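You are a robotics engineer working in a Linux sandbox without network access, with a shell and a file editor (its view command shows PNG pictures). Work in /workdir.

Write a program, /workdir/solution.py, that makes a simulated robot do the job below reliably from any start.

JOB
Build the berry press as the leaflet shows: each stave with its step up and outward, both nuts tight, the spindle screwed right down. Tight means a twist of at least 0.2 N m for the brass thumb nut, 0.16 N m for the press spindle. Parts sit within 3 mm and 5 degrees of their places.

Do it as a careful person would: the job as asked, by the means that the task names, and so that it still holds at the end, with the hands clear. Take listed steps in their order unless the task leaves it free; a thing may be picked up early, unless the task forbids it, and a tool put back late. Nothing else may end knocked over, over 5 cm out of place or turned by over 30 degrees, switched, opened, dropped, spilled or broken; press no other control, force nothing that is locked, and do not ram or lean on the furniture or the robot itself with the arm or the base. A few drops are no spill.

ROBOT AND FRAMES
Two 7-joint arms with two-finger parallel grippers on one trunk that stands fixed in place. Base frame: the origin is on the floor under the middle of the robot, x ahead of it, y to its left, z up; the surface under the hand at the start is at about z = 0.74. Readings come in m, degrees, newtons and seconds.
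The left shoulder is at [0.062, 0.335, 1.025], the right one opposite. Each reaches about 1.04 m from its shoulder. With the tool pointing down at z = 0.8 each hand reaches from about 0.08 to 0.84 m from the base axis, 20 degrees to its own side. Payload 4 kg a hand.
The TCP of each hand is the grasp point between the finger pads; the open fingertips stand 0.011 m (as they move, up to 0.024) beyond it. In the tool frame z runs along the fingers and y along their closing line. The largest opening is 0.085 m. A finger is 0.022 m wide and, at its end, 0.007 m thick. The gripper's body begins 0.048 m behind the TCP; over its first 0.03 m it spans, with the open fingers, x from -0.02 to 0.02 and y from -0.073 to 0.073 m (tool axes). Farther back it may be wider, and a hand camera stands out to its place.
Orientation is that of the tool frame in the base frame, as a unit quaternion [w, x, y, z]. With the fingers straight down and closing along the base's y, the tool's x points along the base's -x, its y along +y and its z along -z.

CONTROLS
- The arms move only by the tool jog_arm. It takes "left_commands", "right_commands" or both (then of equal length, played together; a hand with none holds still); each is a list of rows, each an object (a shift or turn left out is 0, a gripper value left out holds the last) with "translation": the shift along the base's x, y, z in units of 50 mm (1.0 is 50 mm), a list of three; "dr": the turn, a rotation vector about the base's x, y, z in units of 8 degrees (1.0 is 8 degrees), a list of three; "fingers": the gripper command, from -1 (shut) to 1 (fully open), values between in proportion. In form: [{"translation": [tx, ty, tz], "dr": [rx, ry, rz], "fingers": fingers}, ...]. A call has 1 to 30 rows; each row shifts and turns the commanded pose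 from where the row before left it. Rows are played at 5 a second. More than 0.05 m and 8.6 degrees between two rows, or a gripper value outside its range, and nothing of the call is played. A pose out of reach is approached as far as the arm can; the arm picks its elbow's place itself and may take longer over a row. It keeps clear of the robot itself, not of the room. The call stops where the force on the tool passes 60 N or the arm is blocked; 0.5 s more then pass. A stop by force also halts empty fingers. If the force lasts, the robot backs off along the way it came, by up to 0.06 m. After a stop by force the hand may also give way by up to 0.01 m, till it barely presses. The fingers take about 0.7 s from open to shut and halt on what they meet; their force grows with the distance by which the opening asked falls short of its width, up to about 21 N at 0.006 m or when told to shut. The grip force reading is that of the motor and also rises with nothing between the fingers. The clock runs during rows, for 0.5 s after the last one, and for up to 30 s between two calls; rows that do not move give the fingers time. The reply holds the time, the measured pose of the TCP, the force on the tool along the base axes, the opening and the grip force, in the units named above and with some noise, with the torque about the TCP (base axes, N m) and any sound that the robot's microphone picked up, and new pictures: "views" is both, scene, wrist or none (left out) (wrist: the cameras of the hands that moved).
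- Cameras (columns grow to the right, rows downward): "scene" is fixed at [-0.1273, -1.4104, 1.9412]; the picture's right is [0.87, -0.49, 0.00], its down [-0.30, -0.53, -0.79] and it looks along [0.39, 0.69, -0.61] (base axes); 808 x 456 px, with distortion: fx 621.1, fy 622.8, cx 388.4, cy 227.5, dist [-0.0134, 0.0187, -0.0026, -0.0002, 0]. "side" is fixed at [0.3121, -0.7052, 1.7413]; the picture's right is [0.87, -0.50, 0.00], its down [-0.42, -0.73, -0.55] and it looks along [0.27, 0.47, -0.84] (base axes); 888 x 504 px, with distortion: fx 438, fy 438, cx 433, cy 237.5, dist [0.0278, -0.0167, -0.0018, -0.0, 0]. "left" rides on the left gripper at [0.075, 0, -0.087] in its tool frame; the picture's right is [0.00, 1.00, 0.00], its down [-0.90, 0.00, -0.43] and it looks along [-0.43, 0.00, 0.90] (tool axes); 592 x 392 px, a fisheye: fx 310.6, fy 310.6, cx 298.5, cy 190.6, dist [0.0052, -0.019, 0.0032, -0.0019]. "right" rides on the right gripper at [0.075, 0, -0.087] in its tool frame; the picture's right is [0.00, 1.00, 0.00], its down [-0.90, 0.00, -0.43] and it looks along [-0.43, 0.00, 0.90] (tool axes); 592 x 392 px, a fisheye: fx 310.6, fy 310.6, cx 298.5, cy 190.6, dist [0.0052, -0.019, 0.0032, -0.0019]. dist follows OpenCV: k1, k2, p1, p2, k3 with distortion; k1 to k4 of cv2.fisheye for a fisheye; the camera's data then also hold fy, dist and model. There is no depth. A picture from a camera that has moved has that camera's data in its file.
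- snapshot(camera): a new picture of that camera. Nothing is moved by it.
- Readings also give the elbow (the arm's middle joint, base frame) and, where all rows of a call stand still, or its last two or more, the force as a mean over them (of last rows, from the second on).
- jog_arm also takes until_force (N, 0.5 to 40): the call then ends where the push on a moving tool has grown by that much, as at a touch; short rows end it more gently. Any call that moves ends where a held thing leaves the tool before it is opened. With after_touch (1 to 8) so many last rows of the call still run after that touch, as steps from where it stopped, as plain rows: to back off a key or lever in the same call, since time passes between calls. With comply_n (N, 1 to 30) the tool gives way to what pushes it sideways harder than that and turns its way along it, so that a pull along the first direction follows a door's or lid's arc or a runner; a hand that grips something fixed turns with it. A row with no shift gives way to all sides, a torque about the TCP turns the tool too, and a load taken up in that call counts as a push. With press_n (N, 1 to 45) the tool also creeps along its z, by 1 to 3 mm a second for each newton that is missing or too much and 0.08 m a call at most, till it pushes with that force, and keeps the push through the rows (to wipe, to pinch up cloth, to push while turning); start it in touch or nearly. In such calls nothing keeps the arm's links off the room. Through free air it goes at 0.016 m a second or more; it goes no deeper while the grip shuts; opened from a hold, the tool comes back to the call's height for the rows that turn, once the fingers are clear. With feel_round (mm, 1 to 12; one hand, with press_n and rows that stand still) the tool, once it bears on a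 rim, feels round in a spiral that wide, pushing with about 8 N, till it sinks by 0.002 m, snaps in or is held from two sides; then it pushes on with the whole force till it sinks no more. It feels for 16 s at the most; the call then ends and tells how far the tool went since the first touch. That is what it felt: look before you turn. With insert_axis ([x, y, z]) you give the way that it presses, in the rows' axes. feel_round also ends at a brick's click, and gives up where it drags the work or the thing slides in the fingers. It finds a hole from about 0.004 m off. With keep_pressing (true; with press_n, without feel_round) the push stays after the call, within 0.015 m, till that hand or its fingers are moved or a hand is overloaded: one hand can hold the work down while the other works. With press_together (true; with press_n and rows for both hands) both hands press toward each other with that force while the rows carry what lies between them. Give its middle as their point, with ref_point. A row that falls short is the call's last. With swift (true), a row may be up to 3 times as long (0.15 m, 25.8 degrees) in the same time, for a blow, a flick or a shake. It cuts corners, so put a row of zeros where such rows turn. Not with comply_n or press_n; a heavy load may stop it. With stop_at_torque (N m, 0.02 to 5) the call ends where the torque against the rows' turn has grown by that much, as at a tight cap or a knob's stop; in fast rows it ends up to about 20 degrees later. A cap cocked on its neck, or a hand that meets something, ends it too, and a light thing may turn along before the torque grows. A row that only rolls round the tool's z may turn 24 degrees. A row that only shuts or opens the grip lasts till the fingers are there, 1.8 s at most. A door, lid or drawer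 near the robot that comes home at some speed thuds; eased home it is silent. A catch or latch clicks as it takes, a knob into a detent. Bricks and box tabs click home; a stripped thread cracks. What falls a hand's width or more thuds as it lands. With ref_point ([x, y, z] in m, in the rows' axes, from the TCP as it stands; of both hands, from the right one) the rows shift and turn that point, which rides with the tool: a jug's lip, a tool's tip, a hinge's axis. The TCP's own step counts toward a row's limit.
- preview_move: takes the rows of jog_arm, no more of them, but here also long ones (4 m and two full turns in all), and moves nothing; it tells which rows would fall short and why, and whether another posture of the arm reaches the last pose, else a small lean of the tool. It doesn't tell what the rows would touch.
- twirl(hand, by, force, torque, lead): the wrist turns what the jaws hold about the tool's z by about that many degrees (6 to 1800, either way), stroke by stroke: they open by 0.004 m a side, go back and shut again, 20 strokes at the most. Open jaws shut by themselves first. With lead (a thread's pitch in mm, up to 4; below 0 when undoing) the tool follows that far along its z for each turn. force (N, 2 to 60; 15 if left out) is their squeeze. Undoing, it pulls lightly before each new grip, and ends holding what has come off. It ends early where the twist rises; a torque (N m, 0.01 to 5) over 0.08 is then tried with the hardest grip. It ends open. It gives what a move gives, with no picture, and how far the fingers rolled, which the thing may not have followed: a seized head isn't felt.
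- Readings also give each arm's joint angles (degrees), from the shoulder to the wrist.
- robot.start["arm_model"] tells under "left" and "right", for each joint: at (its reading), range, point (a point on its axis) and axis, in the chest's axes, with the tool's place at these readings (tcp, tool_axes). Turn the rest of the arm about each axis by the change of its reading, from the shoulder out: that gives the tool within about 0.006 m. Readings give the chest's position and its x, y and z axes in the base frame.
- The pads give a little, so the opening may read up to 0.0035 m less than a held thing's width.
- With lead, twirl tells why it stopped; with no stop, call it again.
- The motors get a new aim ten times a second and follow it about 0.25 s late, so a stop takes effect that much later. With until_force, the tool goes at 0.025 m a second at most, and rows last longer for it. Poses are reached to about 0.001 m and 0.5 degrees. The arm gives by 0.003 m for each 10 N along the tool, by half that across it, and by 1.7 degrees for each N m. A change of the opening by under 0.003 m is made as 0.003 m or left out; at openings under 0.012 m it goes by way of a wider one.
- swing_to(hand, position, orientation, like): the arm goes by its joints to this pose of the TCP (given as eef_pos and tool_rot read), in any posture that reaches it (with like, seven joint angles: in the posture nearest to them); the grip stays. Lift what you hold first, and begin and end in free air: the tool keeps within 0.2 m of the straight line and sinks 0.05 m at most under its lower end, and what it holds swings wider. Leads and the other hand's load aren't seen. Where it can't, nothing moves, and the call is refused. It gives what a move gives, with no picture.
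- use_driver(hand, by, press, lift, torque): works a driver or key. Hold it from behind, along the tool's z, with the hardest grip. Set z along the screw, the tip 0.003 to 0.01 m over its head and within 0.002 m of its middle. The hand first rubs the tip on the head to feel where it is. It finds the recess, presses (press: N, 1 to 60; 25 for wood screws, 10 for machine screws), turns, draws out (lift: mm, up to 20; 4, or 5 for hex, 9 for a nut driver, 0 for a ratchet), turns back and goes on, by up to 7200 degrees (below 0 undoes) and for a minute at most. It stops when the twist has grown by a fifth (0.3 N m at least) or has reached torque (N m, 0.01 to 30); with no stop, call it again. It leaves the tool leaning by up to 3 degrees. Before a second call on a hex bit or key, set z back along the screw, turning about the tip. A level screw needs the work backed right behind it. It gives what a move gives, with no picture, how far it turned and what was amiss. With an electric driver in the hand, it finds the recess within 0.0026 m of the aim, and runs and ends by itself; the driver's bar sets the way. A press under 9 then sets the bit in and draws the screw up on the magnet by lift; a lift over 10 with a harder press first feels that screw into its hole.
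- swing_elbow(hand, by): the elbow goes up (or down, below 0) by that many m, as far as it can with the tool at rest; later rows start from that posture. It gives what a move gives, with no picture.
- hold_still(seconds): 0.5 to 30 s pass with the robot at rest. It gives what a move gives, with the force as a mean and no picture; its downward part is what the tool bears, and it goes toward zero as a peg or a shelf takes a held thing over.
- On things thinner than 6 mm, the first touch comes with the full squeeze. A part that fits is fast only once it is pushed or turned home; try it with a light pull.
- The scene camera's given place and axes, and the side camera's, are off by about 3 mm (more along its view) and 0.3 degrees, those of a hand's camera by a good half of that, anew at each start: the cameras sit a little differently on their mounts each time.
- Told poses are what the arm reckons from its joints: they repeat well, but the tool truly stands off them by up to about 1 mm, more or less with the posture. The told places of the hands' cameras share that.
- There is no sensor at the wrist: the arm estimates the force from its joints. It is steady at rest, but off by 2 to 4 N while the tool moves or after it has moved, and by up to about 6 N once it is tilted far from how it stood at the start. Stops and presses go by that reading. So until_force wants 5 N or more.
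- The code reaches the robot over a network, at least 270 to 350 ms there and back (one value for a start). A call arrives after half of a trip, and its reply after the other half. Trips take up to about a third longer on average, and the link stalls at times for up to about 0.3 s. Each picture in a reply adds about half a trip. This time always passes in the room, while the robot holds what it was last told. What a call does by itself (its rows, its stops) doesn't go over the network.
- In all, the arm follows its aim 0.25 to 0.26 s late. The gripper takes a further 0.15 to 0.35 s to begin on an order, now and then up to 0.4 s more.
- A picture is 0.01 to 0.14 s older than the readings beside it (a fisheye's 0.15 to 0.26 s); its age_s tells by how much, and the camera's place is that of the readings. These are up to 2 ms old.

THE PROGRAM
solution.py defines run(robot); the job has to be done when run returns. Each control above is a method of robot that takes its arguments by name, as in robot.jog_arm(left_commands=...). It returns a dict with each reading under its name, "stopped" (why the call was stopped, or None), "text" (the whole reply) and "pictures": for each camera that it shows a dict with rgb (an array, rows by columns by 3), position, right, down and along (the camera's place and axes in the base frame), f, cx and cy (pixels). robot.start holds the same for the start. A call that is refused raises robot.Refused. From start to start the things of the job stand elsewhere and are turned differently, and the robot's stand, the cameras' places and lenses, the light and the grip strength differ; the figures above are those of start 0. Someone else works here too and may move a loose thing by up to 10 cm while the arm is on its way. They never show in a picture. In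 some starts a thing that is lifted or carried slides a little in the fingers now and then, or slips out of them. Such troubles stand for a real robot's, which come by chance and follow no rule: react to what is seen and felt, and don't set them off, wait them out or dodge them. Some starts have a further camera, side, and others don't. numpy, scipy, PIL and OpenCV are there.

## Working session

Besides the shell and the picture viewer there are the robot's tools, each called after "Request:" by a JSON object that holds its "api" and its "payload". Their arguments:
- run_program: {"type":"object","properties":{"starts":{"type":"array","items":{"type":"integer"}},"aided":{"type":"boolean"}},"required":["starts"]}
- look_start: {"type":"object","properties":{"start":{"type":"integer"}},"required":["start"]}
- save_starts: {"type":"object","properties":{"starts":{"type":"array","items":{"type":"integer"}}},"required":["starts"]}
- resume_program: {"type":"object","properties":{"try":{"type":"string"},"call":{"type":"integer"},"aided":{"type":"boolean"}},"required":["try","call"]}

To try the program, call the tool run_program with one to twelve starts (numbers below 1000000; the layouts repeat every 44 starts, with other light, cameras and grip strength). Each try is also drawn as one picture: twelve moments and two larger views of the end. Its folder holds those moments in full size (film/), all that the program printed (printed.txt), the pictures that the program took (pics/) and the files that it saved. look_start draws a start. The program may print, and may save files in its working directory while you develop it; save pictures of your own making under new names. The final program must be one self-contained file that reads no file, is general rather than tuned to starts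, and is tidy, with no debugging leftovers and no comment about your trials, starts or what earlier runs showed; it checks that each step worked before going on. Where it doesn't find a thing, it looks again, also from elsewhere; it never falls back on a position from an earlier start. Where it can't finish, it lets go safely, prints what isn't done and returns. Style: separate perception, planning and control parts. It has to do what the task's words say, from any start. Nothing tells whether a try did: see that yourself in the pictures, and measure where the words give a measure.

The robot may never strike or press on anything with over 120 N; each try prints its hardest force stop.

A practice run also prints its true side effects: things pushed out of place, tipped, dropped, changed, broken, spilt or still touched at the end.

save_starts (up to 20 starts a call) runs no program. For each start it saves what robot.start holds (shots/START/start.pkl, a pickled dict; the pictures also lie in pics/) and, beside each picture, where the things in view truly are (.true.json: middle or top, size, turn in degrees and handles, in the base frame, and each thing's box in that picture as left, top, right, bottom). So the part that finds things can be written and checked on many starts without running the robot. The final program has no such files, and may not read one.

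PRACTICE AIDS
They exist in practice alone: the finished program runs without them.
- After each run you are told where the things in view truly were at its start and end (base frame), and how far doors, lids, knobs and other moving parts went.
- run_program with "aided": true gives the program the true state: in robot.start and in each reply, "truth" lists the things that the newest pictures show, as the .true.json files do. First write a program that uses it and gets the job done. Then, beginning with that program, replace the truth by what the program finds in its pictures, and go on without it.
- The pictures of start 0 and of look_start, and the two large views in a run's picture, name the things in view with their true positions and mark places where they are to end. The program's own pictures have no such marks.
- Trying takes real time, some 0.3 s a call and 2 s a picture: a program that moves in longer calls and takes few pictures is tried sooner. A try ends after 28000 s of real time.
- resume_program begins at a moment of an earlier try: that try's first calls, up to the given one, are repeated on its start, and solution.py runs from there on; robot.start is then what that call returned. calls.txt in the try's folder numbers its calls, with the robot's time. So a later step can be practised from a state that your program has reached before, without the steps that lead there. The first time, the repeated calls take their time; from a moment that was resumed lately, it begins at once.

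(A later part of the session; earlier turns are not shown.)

```bash
cd /workdir; cat src/b_shapes.py; cat src/d_scene.py
```

```text
# Each part's origin lies in the middle of its underside. The x axis points to the base's two
# close pins, along the pan's spout, to the side of a stave that has the step, and along the beam.
TABLE_Z = 0.74
BASE_TOP, PIN_HEIGHT = 0.028, 0.012
ROD_Y, THREAD_TOP, ROD_TOP = 0.1, 0.181, 0.192
PAN_RADIUS, PAN_WALL, PAN_HEIGHT, PAN_PLATE = 0.066, 0.004, 0.03, 0.022
SLOT_RADIUS, SLOT_FLOOR = 0.044, 0.004
STAVE_STEP, STAVE_LENGTH, TAB_MIDDLE = 0.075, 0.095, -0.0025
HOOP_RADIUS, HOOP_WALL, HOOP_HEIGHT = 0.0505, 0.004, 0.016
STAMP_HEIGHT = 0.097
POST_HEIGHT = 0.124
BEAM_HEIGHT = 0.022
NUT_HEIGHT, NUT_COLLAR = 0.015, 0.005
BLOCK_HEIGHT = 0.036
SHAFT_LENGTH, BAR_Z, BAR_LENGTH, SPINDLE_LENGTH = 0.06, 0.0695, 0.055, 0.079

PINS = [(0.0706, -0.0135), (0.0706, 0.0135), (-0.051, -0.051), (-0.051, 0.051)]
PAN_HOLES = np.vstack([ring(r, PAN_PLATE, n, 90) for r, n in ((0.0084, 6), (0.0175, 12), (0.0266, 18))])
PAN_SLOTS = [frame(yaw=36 * k) @ frame((SLOT_RADIUS, 0, SLOT_FLOOR)) for k in range(10)]
RACK_SLOTS = [frame((x, y, 0.005)) for x in (0.026, -0.026) for y in (-0.084, -0.042, 0, 0.042, 0.084)]
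ALONG_X = turned((0, 90, 0))
ALONG_Y = turned((-90, 0, 0))
SPOUT = Tube(0.0055, (PAN_RADIUS, 0.098), "white", pose=frame((0, 0, 0.012)) @ ALONG_X)

SHAPES = {
    "base": [Box((-0.08, 0.08), (-0.125, 0.125), (0.004, BASE_TOP - 0.0035), "wood")]
    + [Tube(0.004, (BASE_TOP, ROD_TOP - 0.001), "steel", pose=frame((0, y, 0))) for y in (-ROD_Y, ROD_Y)]
    + [Tube(0.004, (BASE_TOP, BASE_TOP + PIN_HEIGHT), pose=frame((x, y, 0))) for x, y in PINS]
    + [Box((-0.0765, 0.0765), (-0.1215, 0.1215), (0.02, BASE_TOP))],
    "pan": [Tube(PAN_RADIUS, (0, PAN_HEIGHT), "enamel", bore=PAN_RADIUS - PAN_WALL),
            Tube(0.053, (0, PAN_PLATE)), Tube(PAN_RADIUS - PAN_WALL, (0, 0.003)), SPOUT],
    "stave": [Box((-0.006, 0.006), (-0.01, 0.01), (0, STAVE_STEP), "pale"),
              Box((-0.006, 0.001), (-0.01, 0.01), (STAVE_STEP, STAVE_LENGTH - 0.003), "pale"),
              Box((-0.006, -0.002), (-0.01, 0.01), (STAVE_LENGTH - 0.003, STAVE_LENGTH), "pale")],
    "hoop": [Tube(HOOP_RADIUS, (0, HOOP_HEIGHT), "green", bore=HOOP_RADIUS - HOOP_WALL)],
    "stamp": [Tube(0.036, (0, 0.012), "wood"), Tube(0.014, (0.012, STAMP_HEIGHT), "wood")],
    "post": [Tube(0.015, (0, POST_HEIGHT), "wood", bore=0.005)],
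    "beam": [Box((-0.12, 0.12), (-0.0168, 0.0168), (0, BEAM_HEIGHT), "green")],
    "nut": [Tube(0.013, (NUT_COLLAR, NUT_HEIGHT), "brass"), Tube(0.008, (0, NUT_COLLAR), "collar")],
    "spindle": [Tube(0.006, (0, SHAFT_LENGTH), "steel"), Tube(0.0095, (SHAFT_LENGTH, SPINDLE_LENGTH), "steel"),
                Tube(0.0068, (-BAR_LENGTH / 2, BAR_LENGTH / 2), "black", pose=frame((0, 0, BAR_Z)) @ ALONG_Y)],
    "rack": [Box((-0.047, 0.047), (-0.106, 0.106), (0, 0.022), "dark")],
    "block": [Box((-0.0315, 0.0315), (-0.0315, 0.0315), (0, BLOCK_HEIGHT), "dark")],
    "leaflet": [Box((0, 0.3), (-0.21, 0.21), (-0.003, 0), "white", pose=turned((0, -60.5, 0))),
                Box((0.15, 0.152), (-0.21, 0.21), (0, 0.26)), Box((0, 0.18), (-0.21, 0.21), (0, 0.002))],
}


def middle_of(thing):
    points = thing.at(np.eye(4)).surface()
    return apply(thing.pose, (points.min(axis=0) + points.max(axis=0)) / 2)


def at_rest(kind, tilt, roll=0):
    """A part rolled about its z axis, tipped toward x and set on something level with its middle over the origin."""
    thing = Thing(kind, turned((0, tilt, 0)) @ frame(yaw=roll))
    return shifted(thing.pose, -np.array([*middle_of(thing)[:2], thing.surface()[:, 2].min()]))


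# How each kind can rest on something level; the usual way comes first.
REST_POSES = {kind: [np.eye(4)] for kind in SHAPES}
REST_POSES["stave"] += [at_rest("stave", 90, roll) for roll in (0, 90, 180, 270)]
REST_POSES["post"] += [at_rest("post", 90)]
REST_POSES["stamp"] += [at_rest("stamp", 104.5), at_rest("stamp", 180)]
REST_POSES["beam"] += [at_rest("beam", 90), at_rest("beam", 90, 90), at_rest("beam", 180)]
REST_POSES["nut"] += [at_rest("nut", 45), at_rest("nut", 90), at_rest("nut", 180)]
REST_POSES["spindle"] = [frame((-0.04, 0, 0.006)) @ turned((0, 86.7, 0))]

STAVE_FACES = [Box((0.001, 0.006), (-0.01, 0.01), (STAVE_STEP, STAVE_STEP + 0.0001), "ledge"),
               Box((0.006, 0.0061), (-0.01, 0.01), (0, STAVE_STEP), "front"),
               Box((-0.0061, -0.006), (-0.01, 0.01), (0, STAVE_LENGTH), "back")]
STAVE_TOP = Box((-0.006, -0.002), (-0.01, 0.01), (STAVE_LENGTH - 0.0001, STAVE_LENGTH), "pale")
BUSH = Tube(0.012, (BEAM_HEIGHT, BEAM_HEIGHT + 0.0001), "brass", bore=0.0063)
BUSH_RIM = Tube(0.012, (BEAM_HEIGHT, BEAM_HEIGHT + 0.0001), "brass")
STAMP_CAP = Tube(0.014, (STAMP_HEIGHT - 0.0001, STAMP_HEIGHT), "brass")
NUT_FACES = [Tube(0.0123, (NUT_HEIGHT - 0.0001, NUT_HEIGHT), "top", bore=0.005),
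             Tube(0.0123, (NUT_COLLAR, NUT_COLLAR + 0.0001), "underside"),
             Tube(0.0077, (0, 0.0001), "end", bore=0.0045)]
TELLTALES = {"stave": STAVE_FACES, "beam": [BUSH], "nut": NUT_FACES}
BEAM_HOLES = np.array([(-ROD_Y, 0, 0), (ROD_Y, 0, 0)])
RODS = [frame((0, y, 0)) for y in (ROD_Y, -ROD_Y)]
ON_BASE = frame((0, 0, BASE_TOP))
NUT_PITCH, SPINDLE_PITCH = 0.00125, 0.005
MAX_OPENING = 0.085


def with_telltales(thing):
    """A part with the marks that tell which way round it is."""
    return Thing(thing.kind, thing.pose, SHAPES[thing.kind] + TELLTALES.get(thing.kind, []))


def filled_rack(pose, marks=()):
    staves = (Thing("stave", pose @ slot, [*SHAPES["stave"], *marks]) for slot in RACK_SLOTS)
    return joined(Thing("rack", pose), *staves)


def turns_of(pose, kind):
    """The poses in which a part looks and works just as at `pose`."""
    yaws = {"pan": (0,), "stave": (0,), "beam": (0, 180)}.get(kind, range(0, 360, 30))
    return [pose @ frame(yaw=yaw) for yaw in yaws]


def fingertip(opening):
    """How far the fingertips stand beyond the TCP; they swing forward as they shut."""
    return math.sqrt(0.0575 ** 2 - (opening / 2 - 0.0057) ** 2) - 0.033


def gripper(pose, opening):
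    return Thing("gripper", pose, gripper_solids(round(opening, 3)))


@functools.lru_cache(maxsize=None)
def gripper_solids(opening):
    """The hand in its tool frame; the first nine solids are those that its camera sees."""
    def link(start, end, half_width):
        dy, dz = end[0] - start[0], end[1] - start[1]
        place = frame((0, *start)) @ turned((-math.degrees(math.atan2(dy, dz)), 0, 0))
        return Box((-half_width, half_width), (-0.006, 0.006), (-0.005, math.hypot(dy, dz) + 0.005), pose=place)

    tip, pad = fingertip(opening), opening / 2
    crank = 0.8 * (1 - opening / MAX_OPENING)
    knuckle = (0.0306 + 0.0315 * math.cos(crank) + 0.0041 * math.sin(crank),
               -0.0835 + 0.0315 * math.sin(crank) - 0.0041 * math.cos(crank))
    solids = []
    for s in (-1, 1):
        solids += [Box((-0.011, 0.011), (s * pad, s * (pad + 0.0075)), (tip - 0.04, tip)),
                   link((s * 0.0132, -0.0775), (s * (pad + 0.0075), tip - 0.0445), 0.0195),
                   link((s * (pad + 0.0075), tip - 0.0445), (s * (pad + 0.0255), tip - 0.051), 0.0135),
                   link((s * knuckle[0], knuckle[1]), (s * (pad + 0.0255), tip - 0.051), 0.0145)]
    solids += [Box((-0.02, 0.02), (-0.04, 0.04), (-0.1, -0.066)),
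               Tube(0.0385, (-0.145, -0.095)),
               Box((-0.058, -0.03), (-0.018, 0.018), (-0.118, -0.08)),
               Box((0.062, 0.098), (-0.016, 0.016), (-0.115, -0.081)),
               Box((0.03, 0.077), (-0.046, 0.046), (-0.162, -0.14)),
               Tube(0.047, (-0.35, -0.145))]
    return solids


CELL = 0.003
CELLS = np.stack(np.meshgrid(np.arange(0.2, 1.1, CELL), np.arange(-0.9, 0.8, CELL), indexing="ij"), axis=-1)
LEVELS = (0.005, 0.011, 0.021, 0.034, 0.06, 0.09, 0.118)
HUE = {"base": "warm", "rack": "warm", "block": "warm", "stamp": "warm", "post": "warm", "stave": "warm",
       "nut": "brass", "beam": "green", "hoop": "green", "pan": "plain", "spindle": "plain", "leaflet": "paper"}
CONTRAST = {kind: {"warm": WARM, "brass": WARM, "green": GREEN}.get(hue) for kind, hue in HUE.items()}
PLAIN_SHAPES = {"base": SHAPES["base"][:1], "pan": [Tube(0.06, (0.015, 0.025))],
                "leaflet": [Box((0, 0.06), (-0.21, 0.21), (0, 0.006))]}
SEARCH_YAWS = {"base": range(0, 180, 4), "rack": range(90, 270, 4), "beam": range(0, 180, 4), "block": range(0, 90, 10),
               "leaflet": range(-40, 41, 3), "spindle": range(0, 360, 10)}
ON_TABLE = (0.004, 0.004, 0, 0, 0, 4)


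def tints(view, blur):
    """Each pixel's warmth, greenness and brightness, judged against the table's own colour."""
    log = np.log(cv2.GaussianBlur(view.rgb, (0, 0), blur) + 6)
    tint = np.dstack([log[..., 0] - log[..., 2], log[..., 1] - (log[..., 0] + log[..., 2]) / 2, log.mean(axis=2)])
    seen = tint[view.free > 0]
    return tint - np.median(seen[seen[:, 0] < np.percentile(seen[:, 0], 25)], axis=0)


def hues(view):
    """How far each pixel is of each hue."""
    warmth, green, _ = np.moveaxis(tints(view, 0.7), -1, 0)
    return {"table": (1 - ramp(warmth, 0.25, 0.35)),
            "paper": np.maximum(ramp(warmth, 0.15, 0.3), ramp(view.rgb.min(axis=2), 215, 240)),
            "warm": ramp(warmth, 0.55, 0.85),
            "brass": ramp(warmth, 0.45, 0.75) * ramp(green, 0.13, 0.25),
            "green": ramp(green, 0.08, 0.22) * (1 - ramp(warmth, 0.4, 0.6)),
            "plain": ramp(warmth, 0.2, 0.35) * (1 - ramp(warmth, 0.8, 1.0))}


@functools.lru_cache(maxsize=None)
def template(kind, yaw):
    """For each level that cuts the thing: which cells lie in it, and which in a band round it."""
    thing = Thing(kind, frame(yaw=yaw) @ REST_POSES[kind][0], PLAIN_SHAPES.get(kind))
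    count = int(np.abs(thing.surface(0.02)[:, :2]).max() / CELL) + 7
    axis = CELL * np.arange(-count, count + 1)
    cuts = {}
    for level in LEVELS:
        points = np.stack(np.meshgrid(axis, axis, [level], indexing="ij"), axis=-1)[:, :, 0]
        inside = (thing.distance(points) < 0.0003).astype(np.uint8)
        if inside.any():
            away = CELL * cv2.distanceTransform(1 - inside, cv2.DIST_L2, 5)
            hidden = (kind == "leaflet") & (points @ heading(yaw) > 0.03)
            cuts[level] = inside.astype(np.float32), ((away > 0.005) & (away < 0.015) & ~hidden).astype(np.float32)
    return cuts


class Survey:
    """Views of the whole table, in which things are found by their hue and bulk."""

    def __init__(self, views):
        self.views = views
        self.hues = [hues(view) for view in views]
        self.pixels = {level: [self._cell_pixels(view, level) for view in views] for level in LEVELS}
        self.table = self._find_table()
        self.open = [self._on_table(view) for view in views]

    @staticmethod
    def _cell_pixels(view, level):
        return view.project(np.dstack([CELLS, np.full(CELLS.shape[:2], TABLE_Z + level)])).astype(np.float32)

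    def _levelled(self, images, level):
        return np.array([cv2.remap(image, pixels, None, cv2.INTER_LINEAR)
                         for image, pixels in zip(images, self.pixels[level])])

    def _find_table(self):
        """The corners of the table's top."""
        seen = self._levelled([view.free for view in self.views], LEVELS[0])
        blue = (seen * self._levelled([hue["table"] for hue in self.hues], LEVELS[0])).sum(axis=0)
        mask = cv2.morphologyEx((blue > 0.7 * seen.sum(axis=0) + 0.1).astype(np.uint8), cv2.MORPH_OPEN, np.ones((9, 9)))
        _, labels, stats, _ = cv2.connectedComponentsWithStats(mask)
        if len(stats) < 2:
            raise Trouble("the table is not seen")
        areas = stats[1:, cv2.CC_STAT_AREA]
        cells = CELLS[np.isin(labels, 1 + np.flatnonzero(areas > 0.15 * areas.max()))]
        return cv2.boxPoints(cv2.minAreaRect(cells.astype(np.float32)))

    def _on_table(self, view):
        """1 where a pixel of the view looks at the table or at something on it."""
        rows, columns = np.indices(view.free.shape)
        places = view.on_level(np.dstack([columns, rows]), TABLE_Z)
        return view.free * (inset(self.table, places) > 0.002).astype(np.float32)

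    def discount(self, thing):
        """Leaves the pixels that show this thing out of further searches."""
        for view, mask in zip(self.views, self.open):
            mask *= 1 - view.silhouette(thing)

    def _evidence(self, hue, level):
        """For each cell: whether the views show the hue there on the whole, and whether all of them do."""
        seen = self._levelled(self.open, level)
        shown = self._levelled([hues[hue] for hues in self.hues], level)
        mean = ((seen * shown).sum(axis=0) + 0.01) / (seen.sum(axis=0) + 0.1)
        return mean, np.minimum(mean, np.where(seen > 0.9, shown, 1).min(axis=0))

    def guesses(self, kind, count=3):
        """The likeliest places of a thing of this kind, each as a score up to 1 and the thing."""
        evidence = functools.lru_cache(maxsize=None)(lambda level: self._evidence(HUE[kind], level))
        best, yaws = np.full(CELLS.shape[:2], -1.0), np.zeros(CELLS.shape[:2])
        for yaw in SEARCH_YAWS.get(kind, (0,)):
            cuts = template(kind, yaw)
            area, band_area = (sum(cut[k].sum() for cut in cuts.values()) for k in (0, 1))
            score = sum(cv2.filter2D(evidence(level)[0], -1, inside / area)
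                        - cv2.filter2D(evidence(level)[1], -1, band / band_area)
                        for level, (inside, band) in cuts.items())
            yaws[score > best] = yaw
            best = np.maximum(best, score)
        found = []
        for _ in range(count):
            cell = np.unravel_index(best.argmax(), best.shape)
            found.append((best[cell], Thing(kind, frame((*CELLS[cell], TABLE_Z), yaws[cell]) @ REST_POSES[kind][0])))
            best[np.linalg.norm(CELLS - CELLS[cell], axis=-1) < 0.025] = -1
        return found

    def share(self, hue, points, others):
        """How much of the hue the views show at each of these points."""
        seen = np.array([view.shows(points, others) for view in self.views])
        shown = np.array([view.sample(hues[hue], view.project(points)) for view, hues in zip(self.views, self.hues)])
        return (seen * shown).sum(axis=0) / (seen.sum(axis=0) + 0.1)

    def fitted(self, thing, others):
        return fit_outline(thing, self.views, ON_TABLE, others, CONTRAST[thing.kind], (4, 3, 2),
                           frame(place_of(thing.pose)))

    def turned_right(self, thing, others):
        """Settles what a thing's bulk leaves open: where the pan's spout and the base's close pins point."""
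        if thing.kind == "pan":
            spout = sum(self.share("plain", apply(thing.pose, ring(r, 0.014, 180)), others)
                        for r in (0.078, 0.085, 0.092))
            return thing.pose @ frame(yaw=2 * np.argmax(sum(np.roll(spout, k) for k in range(-2, 3))))
        if thing.kind == "base":
            pins = [(x, y, BASE_TOP + z) for x, y in PINS for z in (0.004, 0.008)]
            return max(thing.pose, thing.pose @ frame(yaw=180),
< truncated lines 276-428 >
...40, 0, 6), *ring(75, 0, 9), *ring(110, 0, 9), *ring(145, 0, 6), (180, 0, 0)]}
FLIPS = {"stave": [(180, 0, 0), (0, 180, 0), (0, 0, 180)], "nut": [*ring(20, 0, 5), (180, 0, 0)]}
# The places on another thing into which a part can fall.
SEATS = {("stave", "rack"): RACK_SLOTS, ("stave", "pan"): PAN_SLOTS, ("post", "base"): [ON_BASE @ rod for rod in RODS],
         ("nut", "base"): [rod @ frame((0, 0, THREAD_TOP)) for rod in RODS]}


def expected(view, things, table):
    """For each pixel: how far off the known things or the table are there (0 if neither is), and which it shows."""
    rays = view.rays(np.dstack(np.indices(view.free.shape)[::-1]))
    depth = (TABLE_Z - view.eye[2]) / np.minimum(rays[..., 2], -1e-3)
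    kinds = np.where(inset(table, view.eye + depth[..., None] * rays) > 0.002, "table", "").astype("U8")
    for thing in things:
        area, entry = view.silhouette(thing) > 0, np.full(depth.shape, np.inf)
        entry[area] = thing.entries(view.eye, rays[area]).min(axis=0)
        kinds[entry < depth] = thing.kind
        depth = np.minimum(depth, entry)
    return depth * view.free * ~np.isin(kinds, ("", "leaflet")), kinds


def misfit(colours, mean, spread):
    """The negative logarithm of a normal density, but for a constant."""
    off = np.subtract(colours, mean)
    return (np.sum(off @ np.linalg.inv(spread) * off, axis=-1) + np.linalg.slogdet(spread)[1]) / 2


def votes(view, kind, depth, kinds):
    """For each pixel: up to 1 if it looks like a part of this kind, down to -1 if like what is expected there.
    Glare washes all colours out, so it counts against nothing."""
    tint, mean, spread = tints(view, 0.9), COLOURS[kind][0], np.diag(COLOURS[kind][1]) ** 2
    unlike = np.full(depth.shape, misfit(mean, mean, spread) + 4.5)
    for known in np.unique(kinds[depth > 0]):
        area = (kinds == known) & (depth > 0)
        colours = tint[area]
        if len(colours) > 30:
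            off = np.abs(colours[:, 0] - np.median(colours[:, 0]))
            for _ in range(3):
                usual = colours[off <= np.percentile(off, 75)]
                off = misfit(colours, usual.mean(axis=0), 2 * np.cov(usual.T) + np.diag((0.025, 0.008, 0.05)) ** 2)
            unlike[area] = np.minimum(unlike[area], off)
    glare = ramp(view.rgb.max(axis=2), 200, 235)
    return np.maximum(np.tanh((unlike - misfit(tint, mean, spread)) / 2), glare - 1) * (kinds != kind)


@functools.lru_cache(maxsize=None)
def probes(kind):
    """Points in a part, and points in a shell round it."""
    thing = Thing(kind, np.eye(4))
    low, high = thing.surface().min(axis=0), thing.surface().max(axis=0)
    points = np.random.default_rng(0).uniform(low - 0.012, high + 0.012, (20000, 3))
    distance = thing.distance(points)
    return points[distance < 0][:100], points[(distance > 0.004) & (distance < 0.012)][:100]


def resting_poses(thing, others):
    """The poses in which a part would fill much the same room and be in a seat or rest on what is under its middle."""
    middle = middle_of(thing)
    for seat in (other.pose @ seat for other in others for seat in SEATS.get((thing.kind, other.kind), [])):
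        if np.linalg.norm(middle_of(thing.at(seat)) - middle) < 0.009:
            yield from (seat, seat @ frame(yaw=180))
    drops = [other.entries(middle, -UP[None]).min() for other in others]
    floors = {TABLE_Z, max([TABLE_Z, *(middle[2] - np.array(drops))])}
    for floor, rest in itertools.product(floors, REST_POSES[thing.kind]):
        points, place = thing.at(rest).surface(0.015), (*middle[:2], floor)
        misses = [np.abs(thing.distance(apply(frame(place, yaw), points))).mean() for yaw in range(0, 360, 5)]
        if min(misses) < 0.005:
            yield from (frame(place, 5 * np.argmin(misses) + turn) @ rest for turn in (0, 180))


def best_views(thing, views, others, count):
    """The views in which most is seen of a thing."""
    def size(view):
        return view.shows(thing.surface(), others).mean() / np.linalg.norm(view.eye - middle_of(thing)) ** 2

    return sorted(views, key=size)[-count:]


def bush_shown(beam, views, others):
    """How well the views show the rim of the bush, which only the beam's top has; middling where it is hidden."""
    rim, views = Thing("beam", beam.pose, [BUSH_RIM]), best_views(beam, views, others, 3)
    fit = fit_outline(rim, views, (0.002, 0.002, 0, 0, 0, 0), [*others, beam], None, (4, 3, 2))
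    return fit.support if fit.count >= 12 else 0.42


def pan_by_holes(pan, views, others):
    """The pose of the empty pan, however it may lean, if the views are close enough to show its holes."""
    views = best_views(pan, views, others, 3)
    flat, freedom = frame((*pan.pose[:2, 3], TABLE_Z), yaw_of(pan.pose)), (0.003, 0.003, 0.003, 4, 4, 4)
    if tilt_of(pan.pose) < 3 and gap(flat, pan.pose) < 0.004:
        pan, freedom = pan.at(flat), ON_TABLE
    fit = fit_holes(search_holes(pan, views[-1]), views, freedom, others, (5, 4, 3, 2))
    return turned_by_spout(pan.at(fit.pose), views, others) if fit.good(0.6) else pan.pose


def locate_free(thing, views, others):
    """Fits a part that may lie in any pose, trying the ways round that its bulk leaves open."""
    marked = with_telltales(thing)
    middle = frame(middle_of(thing.at(np.eye(4))))
    views = best_views(thing, views, others, 4)

    def depth(pose):
        return TABLE_Z - thing.at(pose).surface(0.03)[:, 2].min()

    def merit(fit, bonus=0.0):
        return fit.count * (fit.support + bonus - 40 * max(0.0, depth(fit.pose) - 0.002) - 0.4)

    def best_turn(pose, turns, slides, radii):
        pivots = [pose @ middle @ frame(slide * UP) @ turned(turn) for turn in [(0, 0, 0), *turns] for slide in slides]
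        freedom = (0.005, 0.005, 0.006, 6, 6, 12)
        return max((fit_outline(marked.at(pivot @ inverse(middle)), views, freedom, others, None, radii, pivot)
                    for pivot in pivots), key=merit)

    rolled = best_turn(thing.pose, ROLLS.get(thing.kind, []), (0,), WIDE)
    free = best_turn(rolled.pose, FLIPS.get(thing.kind, []), (0, -0.007, 0.007), (6, 4, 3, 2))
    resting = [fit_outline(marked.at(pose), views, ON_TABLE, others, None, NEAR, frame(middle_of(thing.at(pose))))
               for pose in resting_poses(thing.at(free.pose), others)]
    best = max([free, *resting], key=lambda fit: merit(fit, 0.15 * (fit is not free)))
    return Fit(raised(best.pose, max(0.0, depth(best.pose))), best.support, best.count)


class Hunt:
    """A search for a part that may lie anywhere in any pose, by its colour where the known things do not explain it."""

    def __init__(self, views, kind, others, table):
        self.views, self.kind, self.others = views, kind, others
        self.random = np.random.default_rng(len(views))
        self.maps = []
        for view in views:
            depth, kinds = expected(view, others, table)
            self.maps.append(np.dstack([depth, votes(view, kind, depth, kinds)]).astype(np.float32))

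    def evidence(self, points):
        """For each point: the mean and the least vote of the views that see it."""
        total, count, least = -0.5, 1, 1
        for view, image in zip(self.views, self.maps):
            depth, vote = np.moveaxis(view.sample(image, view.project(points)), -1, 0)
            seen = depth > np.linalg.norm(points - view.eye, axis=-1)
            total, count, least = total + seen * vote, count + seen, np.minimum(least, np.where(seen, vote, 1))
        return total / count, np.minimum(least, total / count)

    def scores(self, turns, places):
        inside, outside = (points @ np.swapaxes(turns, 1, 2) + places[:, None] for points in probes(self.kind))
        return self.evidence(inside)[0].mean(axis=1) - np.maximum(self.evidence(outside)[1], 0).mean(axis=1)

    def seeds(self):
        """Points that may lie in the part, and how likely each is."""
        points = []
        for view, image in zip(self.views, self.maps):
            likeness = cv2.erode(np.maximum(image[..., 1], 0), np.ones((2, 2))).astype(float)
            chances = (image[..., 0] > 0) * likeness + 1e-9
            drawn = self.random.choice(chances.size, 8000, p=chances.ravel() / chances.sum())
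            rows, columns = np.unravel_index(drawn, chances.shape)
            reach = image[rows, columns, 0] - 0.2 * self.random.random(len(rows)) ** 3
            points.append(view.eye + reach[:, None] * view.rays(np.stack([columns, rows], axis=1)))
        points = np.vstack(points)
        points = points[np.argsort(-self.evidence(points)[0])[:15000]]
        return points, self.evidence(points[:, None] + 0.003 * np.vstack([np.eye(3), -np.eye(3)]))[0].mean(axis=1)

    def guess(self, seeds):
        """Scatters poses over the seeds and breeds the best of them. Gives a score up to 1 and the thing."""
        inside = probes(self.kind)[0]
        middle, turns = inside.mean(axis=0), Rotation.random(1500, self.random)
        places = self.random.choice(seeds, 1500) - turns.apply(self.random.choice(inside, 1500))
        for spread in (1, 1, 1, 0.7, 0.7, 0.5, 0.35, 0.2, 0):
            scores = self.scores(turns.as_matrix(), places)
            best = np.argsort(-scores)[:20].repeat(20)
            noise = spread * self.random.normal(size=(400, 6)) * (np.arange(400) % 20 > 0)[:, None]
            middles = places[best] + turns[best].apply(middle) + 0.007 * noise[:, :3]
            turns = Rotation.from_rotvec(0.2 * noise[:, 3:]) * turns[best]
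            places = middles - turns.apply(middle)
        return scores.max(), Thing(self.kind, frame(places[0]) @ turned(turns[0].as_rotvec(degrees=True)))

    def guesses(self, count=4):
        points, chances = self.seeds()
        for _ in range(count):
            away = np.linalg.norm(points - points[chances.argmax()], axis=1)
            score, thing = self.guess(points[(away < 0.05) & (chances > chances.max() - 0.3)])
            chances[(thing.distance(points) < 0.012) | (away < 0.02)] = -1
            yield score, thing

    def turned_right(self, thing):
        """Settles what a part's bulk leaves open. The beam's top is where the bush shows,
        the top of a part with like ends is up or toward the robot, and the pan's spout is looked for."""
        middle = frame(middle_of(thing.at(np.eye(4))))
        ways = [thing.pose, thing.pose @ middle @ turned((180, 0, 0)) @ inverse(middle)]
        if thing.kind == "beam":
            thing = max((thing.at(pose) for pose in ways), key=lambda beam: bush_shown(beam, self.views, self.others))
        if thing.kind in ("pan", "post", "hoop"):
            thing = thing.at(max(ways, key=lambda pose: pose[:3, 2] @ (-0.3, 0, 1)))
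        if thing.kind == "pan":
            thing = thing.at(pan_by_holes(thing, self.views, self.others))
        return thing

    def find(self):
        """The part, or None. A long outline that fits well makes up for a colour like that of the ground."""
        best, best_merit = None, 0.6
        for score, guess in sorted(self.guesses(), key=lambda pair: -pair[0]):
            if score + 1.1 > best_merit:
                fit = locate_free(self.turned_right(guess), self.views, self.others)
                merit = (fit.support + ramp(fit.count, 200, 800) * np.clip(fit.support - 0.55, 0, 0.25)
                         + self.scores(fit.pose[None, :3, :3], fit.pose[None, :3, 3])[0])
                if fit.count >= 12 and merit > best_merit:
                    best, best_merit = self.turned_right(guess.at(fit.pose)), merit
        return best


STAVES = [f"stave {k}" for k in range(1, 11)]
POSTS, NUTS = ["post 1", "post 2"], ["nut 1", "nut 2"]
LOOSE = ["pan", "beam", "hoop", "stamp", "block", *POSTS, *STAVES, "spindle", *NUTS]


def kind_of(name):
    return name.split()[0]


class Scene:
    """What is known of the table and of the things on it, by name. Held things are not in it.

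    `fitted` names the parts that have been checked in their places in the press,
    `handled` the part that was last in hand.
    """

    def __init__(self):
        self.things, self.fitted, self.handled, self.table = {}, set(), None, None

    def __getitem__(self, name):
        if name not in self.things:
            raise Trouble(f"the {name} has not been found")
        return self.things[name]

    def others(self, *names):
        return [thing for name, thing in self.things.items() if name not in names]

    def obstacles(self, *names):
        return np.vstack([np.zeros((0, 3)), *(thing.surface() for thing in self.others(*names))])

    def riders(self, name):
        """The parts that move when this thing does."""
        if name == "rack" and name in self.things:
            return [stave for stave in STAVES if stave in self.things
                    and self[name].distance(place_of(self[stave].pose)) < 0]
        kinds = {"base": SHAPES, "pan": ("stave", "hoop", "stamp")}.get(name, ())
        return [part for part in self.fitted if kind_of(part) in kinds]

    def put(self, name, pose):
        motion = pose @ inverse(self[name].pose)
        for moved in (name, *self.riders(name)):
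            self[moved].pose = motion @ self[moved].pose

    def _confirmed(self, name, survey):
        return name in self.things and survey.confirms(self[name], self.others(name))

    def update(self, survey):
        """Checks all things against a survey and searches the table for those that are not where they were.
        The part that was last in hand may have fallen anywhere, so it is left for a closer search;
        so are stray staves and a pan that has been moved."""
        for_later = [self.handled, *STAVES] + ["pan"] * (self.table is not None)
        self.table = survey.table
        for name in ("base", "leaflet", "rack"):
            found = None if self._confirmed(name, survey) else survey.find(name, self.others(name, *self.riders(name)))
            if found is not None and name in self.things:
                turn = 0 if abs(wrap(yaw_of(found.pose) - yaw_of(self[name].pose))) < 90 else 180
                self.put(name, found.pose @ frame(yaw=turn))
            elif found is not None:
                self.things[name] = found
                if name == "rack":
                    self.things.update(zip(STAVES, (Thing("stave", found.pose @ slot) for slot in RACK_SLOTS)))
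            if name in self.things:
                survey.discount(self[name])
        lost = [name for name in LOOSE
                if name not in self.fitted and (name == self.handled or not self._confirmed(name, survey))]
        self.things = {name: thing for name, thing in self.things.items() if name not in lost}
        for thing in self.others("base", "leaflet", "rack"):
            survey.discount(thing)
        for name in lost:
            found = None if name in for_later else survey.find(kind_of(name), self.others())
            if found is not None:
                self.things[name] = found
                survey.discount(found)
```

```bash
cd /workdir; sed -n 135,295p src/d_scene.py
```

```text
        if thing.kind == "base":
            pins = [(x, y, BASE_TOP + z) for x, y in PINS for z in (0.004, 0.008)]
            return max(thing.pose, thing.pose @ frame(yaw=180),
                       key=lambda pose: self.share("brass", apply(pose, pins), others).sum())
        return thing.pose

    def confirms(self, thing, others):
        """Whether the thing is still where it is thought to be."""
        fit = self.fitted(thing, others)
        return fit.good(0.35) and gap(fit.pose, thing.pose) < 0.006

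    def find(self, kind, others):
        """A thing of this kind that is not among the others, or None."""
        best, best_merit = None, 0.9
        for score, guess in self.guesses(kind):
            if score > 0.25 and score + 1 > best_merit:
                fit = self.fitted(guess, others)
                if fit.count >= 12 and score + fit.support > best_merit:
                    best, best_merit = guess.at(fit.pose), score + fit.support
        if best is not None and kind in ("base", "pan", "rack"):
            best.pose = self.turned_right(best, others)
            best.pose = self.fitted(filled_rack(best.pose) if kind == "rack" else best, others).pose
        return best


DETAILS = {"base": SHAPES["base"][1:3], "beam": [BUSH], "stamp": [STAMP_CAP]}
IN_HAND = {"stave": (0.0015, 0.0008, 0.001, 1, 2, 0.5), "post": (0.002, 0.001, 0.0005, 1, 3, 0),
           "stamp": (0.002, 0.001, 0.001, 1, 3, 0), "beam": (0.002, 0.001, 0.001, 1, 2, 1),
           "hoop": (0.002, 0.002, 0.002, 5, 5, 3), "pan": (0.003, 0.003, 0.003, 4, 4, 3),
           "nut": (0.002, 0.0005, 0.0005, 0, 0, 0), "spindle": (0.002, 0.001, 0.002, 1.5, 3, 8)}
HEAVY = ("post", "stamp", "beam")
# How far from their expected places edges are looked for, round by round, in pixels.
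NEAR, WIDE, FAR = (8, 4, 3, 2), (10, 6, 4, 3, 2), (20, 12, 8, 4, 3, 2)


def locate_nut(nut, views, freedom, others, pivot=None):
    """Fits an upright nut by its top face if that is brighter than all round it, and any other by all its edges."""
    radii = (6, 4, 3, 2)
    face = fit_outline(Thing("nut", nut.pose, NUT_FACES[:1]), views, freedom, others, BRIGHT, radii, pivot)
    if face.good(0.7) and tilt_of(nut.pose) < 20:
        return face
    return fit_outline(with_telltales(nut), views, freedom, others, None, radii, pivot)


def locate_rack(rack, views):
    """Fits the full rack both ways round; the steps of its staves tell which is right."""
    racks = (filled_rack(rack.pose @ frame(yaw=turn), STAVE_FACES) for turn in (0, 180))
    return max((fit_outline(rack, views, ON_TABLE, (), None, NEAR) for rack in racks), key=lambda fit: fit.support)


def locate_basket(pan, views, others):
    """Fits the pan where its holes are covered: its turn by the tops of the staves, its place by its outline."""
    radii, pivot = (4, 3, 2), frame(place_of(pan.pose))
    tops = joined(Thing("pan", pan.pose, []), *(Thing("stave", pan.pose @ slot, [STAVE_TOP]) for slot in PAN_SLOTS))
    fit = fit_outline(tops, views, ON_TABLE, [thing for thing in others if thing.kind != "stave"], BRIGHT, radii, pivot)
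    if not fit.good(0.5):
        return fit_outline(pan, views, ON_TABLE, others, None, radii, pivot)
    turned_pan = pan.at(frame(place_of(pan.pose), yaw_of(fit.pose)))
    return fit_outline(turned_pan, views, (*ON_TABLE[:5], 0), others, None, radii, pivot)


def locate(thing, views, others):
    """Fits a thing that rests on something level, first as a whole and then by its finest marks."""
    pivot = frame(place_of(thing.pose))
    if thing.kind == "pan":
        fit = fit_holes(thing, views, ON_TABLE, others, (4, 3, 2), pivot)
        if fit.count < 12:
            return locate_basket(thing, views, others)
        return fit if fit.good(0.7) else fit_holes(search_holes(thing, views[0]), views, ON_TABLE, others)
    fit = fit_outline(thing, views, ON_TABLE, others, CONTRAST[thing.kind], NEAR, pivot)
    if not fit.good(0.6):
        any_edges = fit_outline(thing, views, ON_TABLE, others, None, NEAR, pivot)
        any_edges.support -= 0.1
        fit = max(fit, any_edges, fit_outline(thing, views, ON_TABLE, others, CONTRAST[thing.kind], FAR, pivot),
                  key=lambda fit: fit.support)
    if thing.kind == "nut":
        fine = locate_nut(thing.at(fit.pose), views, (0.002, 0.002, 0, 0, 0, 0), others, pivot)
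        return fine if fine.good() else fit
    if thing.kind == "hoop":
        fine = fit_outline(thing.at(fit.pose), [view.greens() for view in views], ON_TABLE, others, BRIGHT, NEAR, pivot)
        return fine if fine.good(0.6) else fit
    if thing.kind in DETAILS:
        details = Thing(thing.kind, fit.pose, DETAILS[thing.kind])
        fine = fit_outline(details, views, (0.001, 0.001, 0, 0, 0, 0.5 * (thing.kind == "base")), others, None, (3, 2))
        return Fit(fine.pose, (fit.support + fine.support) / 2, fit.count) if fine.good() else fit
    return fit


def locate_held(thing, views, others):
    """Fits a part in the hand that took the first of the views."""
    tool, axis = views[0].tool, thing.pose[:3, 2]
    pivot = frame(apply(tool, (0, 0, fingertip(views[0].opening) - 0.008)))
    across = unit(np.cross(tool[:3, 1], axis))
    pivot[:3, :3] = np.stack([across, np.cross(axis, across), axis], axis=1)
    freedom = np.array(IN_HAND[thing.kind])
    if thing.kind == "pan":
        fit = fit_holes(thing, views, freedom, (), (4, 3, 2), pivot)
        drooping = (thing.at(pivot @ turned((angle, 0, 0)) @ inverse(pivot) @ thing.pose)
                    for angle in range(-20, 21, 5))
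        fits = (fit_holes(search_holes(pan, views[0]), views, freedom, (), (4, 3, 2), pivot) for pan in drooping)
        return fit if fit.good(0.8) else max(fits, key=lambda fit: fit.support)
    if thing.kind == "nut":
        return locate_nut(thing, views, freedom, others, pivot)
    if thing.kind == "beam":
        thing = with_telltales(thing)
    if len(views) > 1:
        others = [*others, Thing("gripper", tool, gripper(tool, views[0].opening).solids[:9])]
    elif thing.kind == "spindle":
        freedom *= (0.1, 0.2, 1, 0.1, 0.05, 0)
    fit = fit_outline(thing, views, freedom, others, None, (6, 4, 3, 2), pivot)
    if fit.good(0.7):
        return fit
    slips = itertools.product(range(-30, 31, 10), steps(0, 0.033, 0.003)) if thing.kind in HEAVY else [(0, 0)]
    guesses = (pivot @ turned((0, swing, 0)) @ inverse(pivot) @ raised(thing.pose, -slide) for swing, slide in slips)
    fits = (fit_outline(thing.at(guess), views, 2 * freedom, others, None, WIDE, pivot) for guess in guesses)
    slid = max(fits, key=lambda fit: fit.count * (fit.support - 0.5))
    return slid if slid.good(max(0.6, fit.support + 0.15), fit.count / 2) else fit


def presence(thing, views, others):
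    """How well the views show a part at its place in the press, where it has little play."""
    if thing.kind == "pan":
        return fit_holes(thing, views, (0.002, 0.002, 0, 0, 0, 2), others, (4, 3, 2)).support
    play = (0.0007, 0.0007, 0.001, 1.5, 1.5, 1.5)
    return np.mean([fit_outline(thing, views, play, others, contrast, (4, 3, 2)).support
                    for contrast in (None, CONTRAST[thing.kind])])


def locate_hanging(thing, views, others, height):
    """Fits a part that may have stuck on its way down, at most this high over its place."""
    guesses = (thing.at(raised(thing.pose, by)) for by in steps(0, height, 0.008))
    fits = (fit_outline(guess, views, (0.0015, 0.0015, 0.005, 3, 3, 1), others, CONTRAST[thing.kind], (12, 8, 4, 3, 2))
            for guess in guesses)
    return max(fits, key=lambda fit: fit.support)


def locate_on_axis(thing, views):
    """Fits the height and turn of a nut or the spindle on its thread."""
    guesses = [thing.at(raised(thing.pose, by)) for by in (0, -0.004, 0.004)]
    if thing.kind == "nut":
        fits = (locate_nut(guess, views, (0.002, 0.002, 0.005, 0, 0, 0), ()) for guess in guesses)
    else:
        fits = (fit_outline(guess, views, (0.0003, 0.0003, 0.005, 0, 0, 6), (), None, (8, 5, 3, 2))
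                for guess in guesses)
    return max(fits, key=lambda fit: fit.support)


# Warmth, greenness and brightness of each kind: their means and their spreads.
WOOD, PAINT = ((1.15, 0.08, -0.2), (0.22, 0.05, 0.5)), ((0.1, 0.42, -0.4), (0.22, 0.16, 0.6))
COLOURS = {"stave": ((0.82, 0.1, 0.3), (0.2, 0.035, 0.45)), "post": WOOD, "stamp": WOOD, "hoop": PAINT, "beam": PAINT,
           "nut": ((1.7, 0.38, -0.2), (0.5, 0.15, 0.6)), "spindle": ((0.38, -0.02, -0.3), (0.1, 0.03, 0.9)),
           "pan": ((0.45, 0.0, -0.1), (0.15, 0.04, 0.7))}
# The turns and flips about its middle that a part's bulk leaves open.
ROLLS = {"stave": [(0, 0, 45), (0, 0, 90), (0, 0, 135)], "spindle": [(0, 0, 45), (0, 0, -45)],
         "beam": [(45, 0, 0), (90, 0, 0), (135, 0, 0)],
         "nut": [*ring(40, 0, 6), *ring(75, 0, 9), *ring(110, 0, 9), *ring(145, 0, 6), (180, 0, 0)]}
FLIPS = {"stave": [(180, 0, 0), (0, 180, 0), (0, 0, 180)], "nut": [*ring(20, 0, 5), (180, 0, 0)]}
# The places on another thing into which a part can fall.
SEATS = {("stave", "rack"): RACK_SLOTS, ("stave", "pan"): PAN_SLOTS, ("post", "base"): [ON_BASE @ rod for rod in RODS],
         ("nut", "base"): [rod @ frame((0, 0, THREAD_TOP)) for rod in RODS]}
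```

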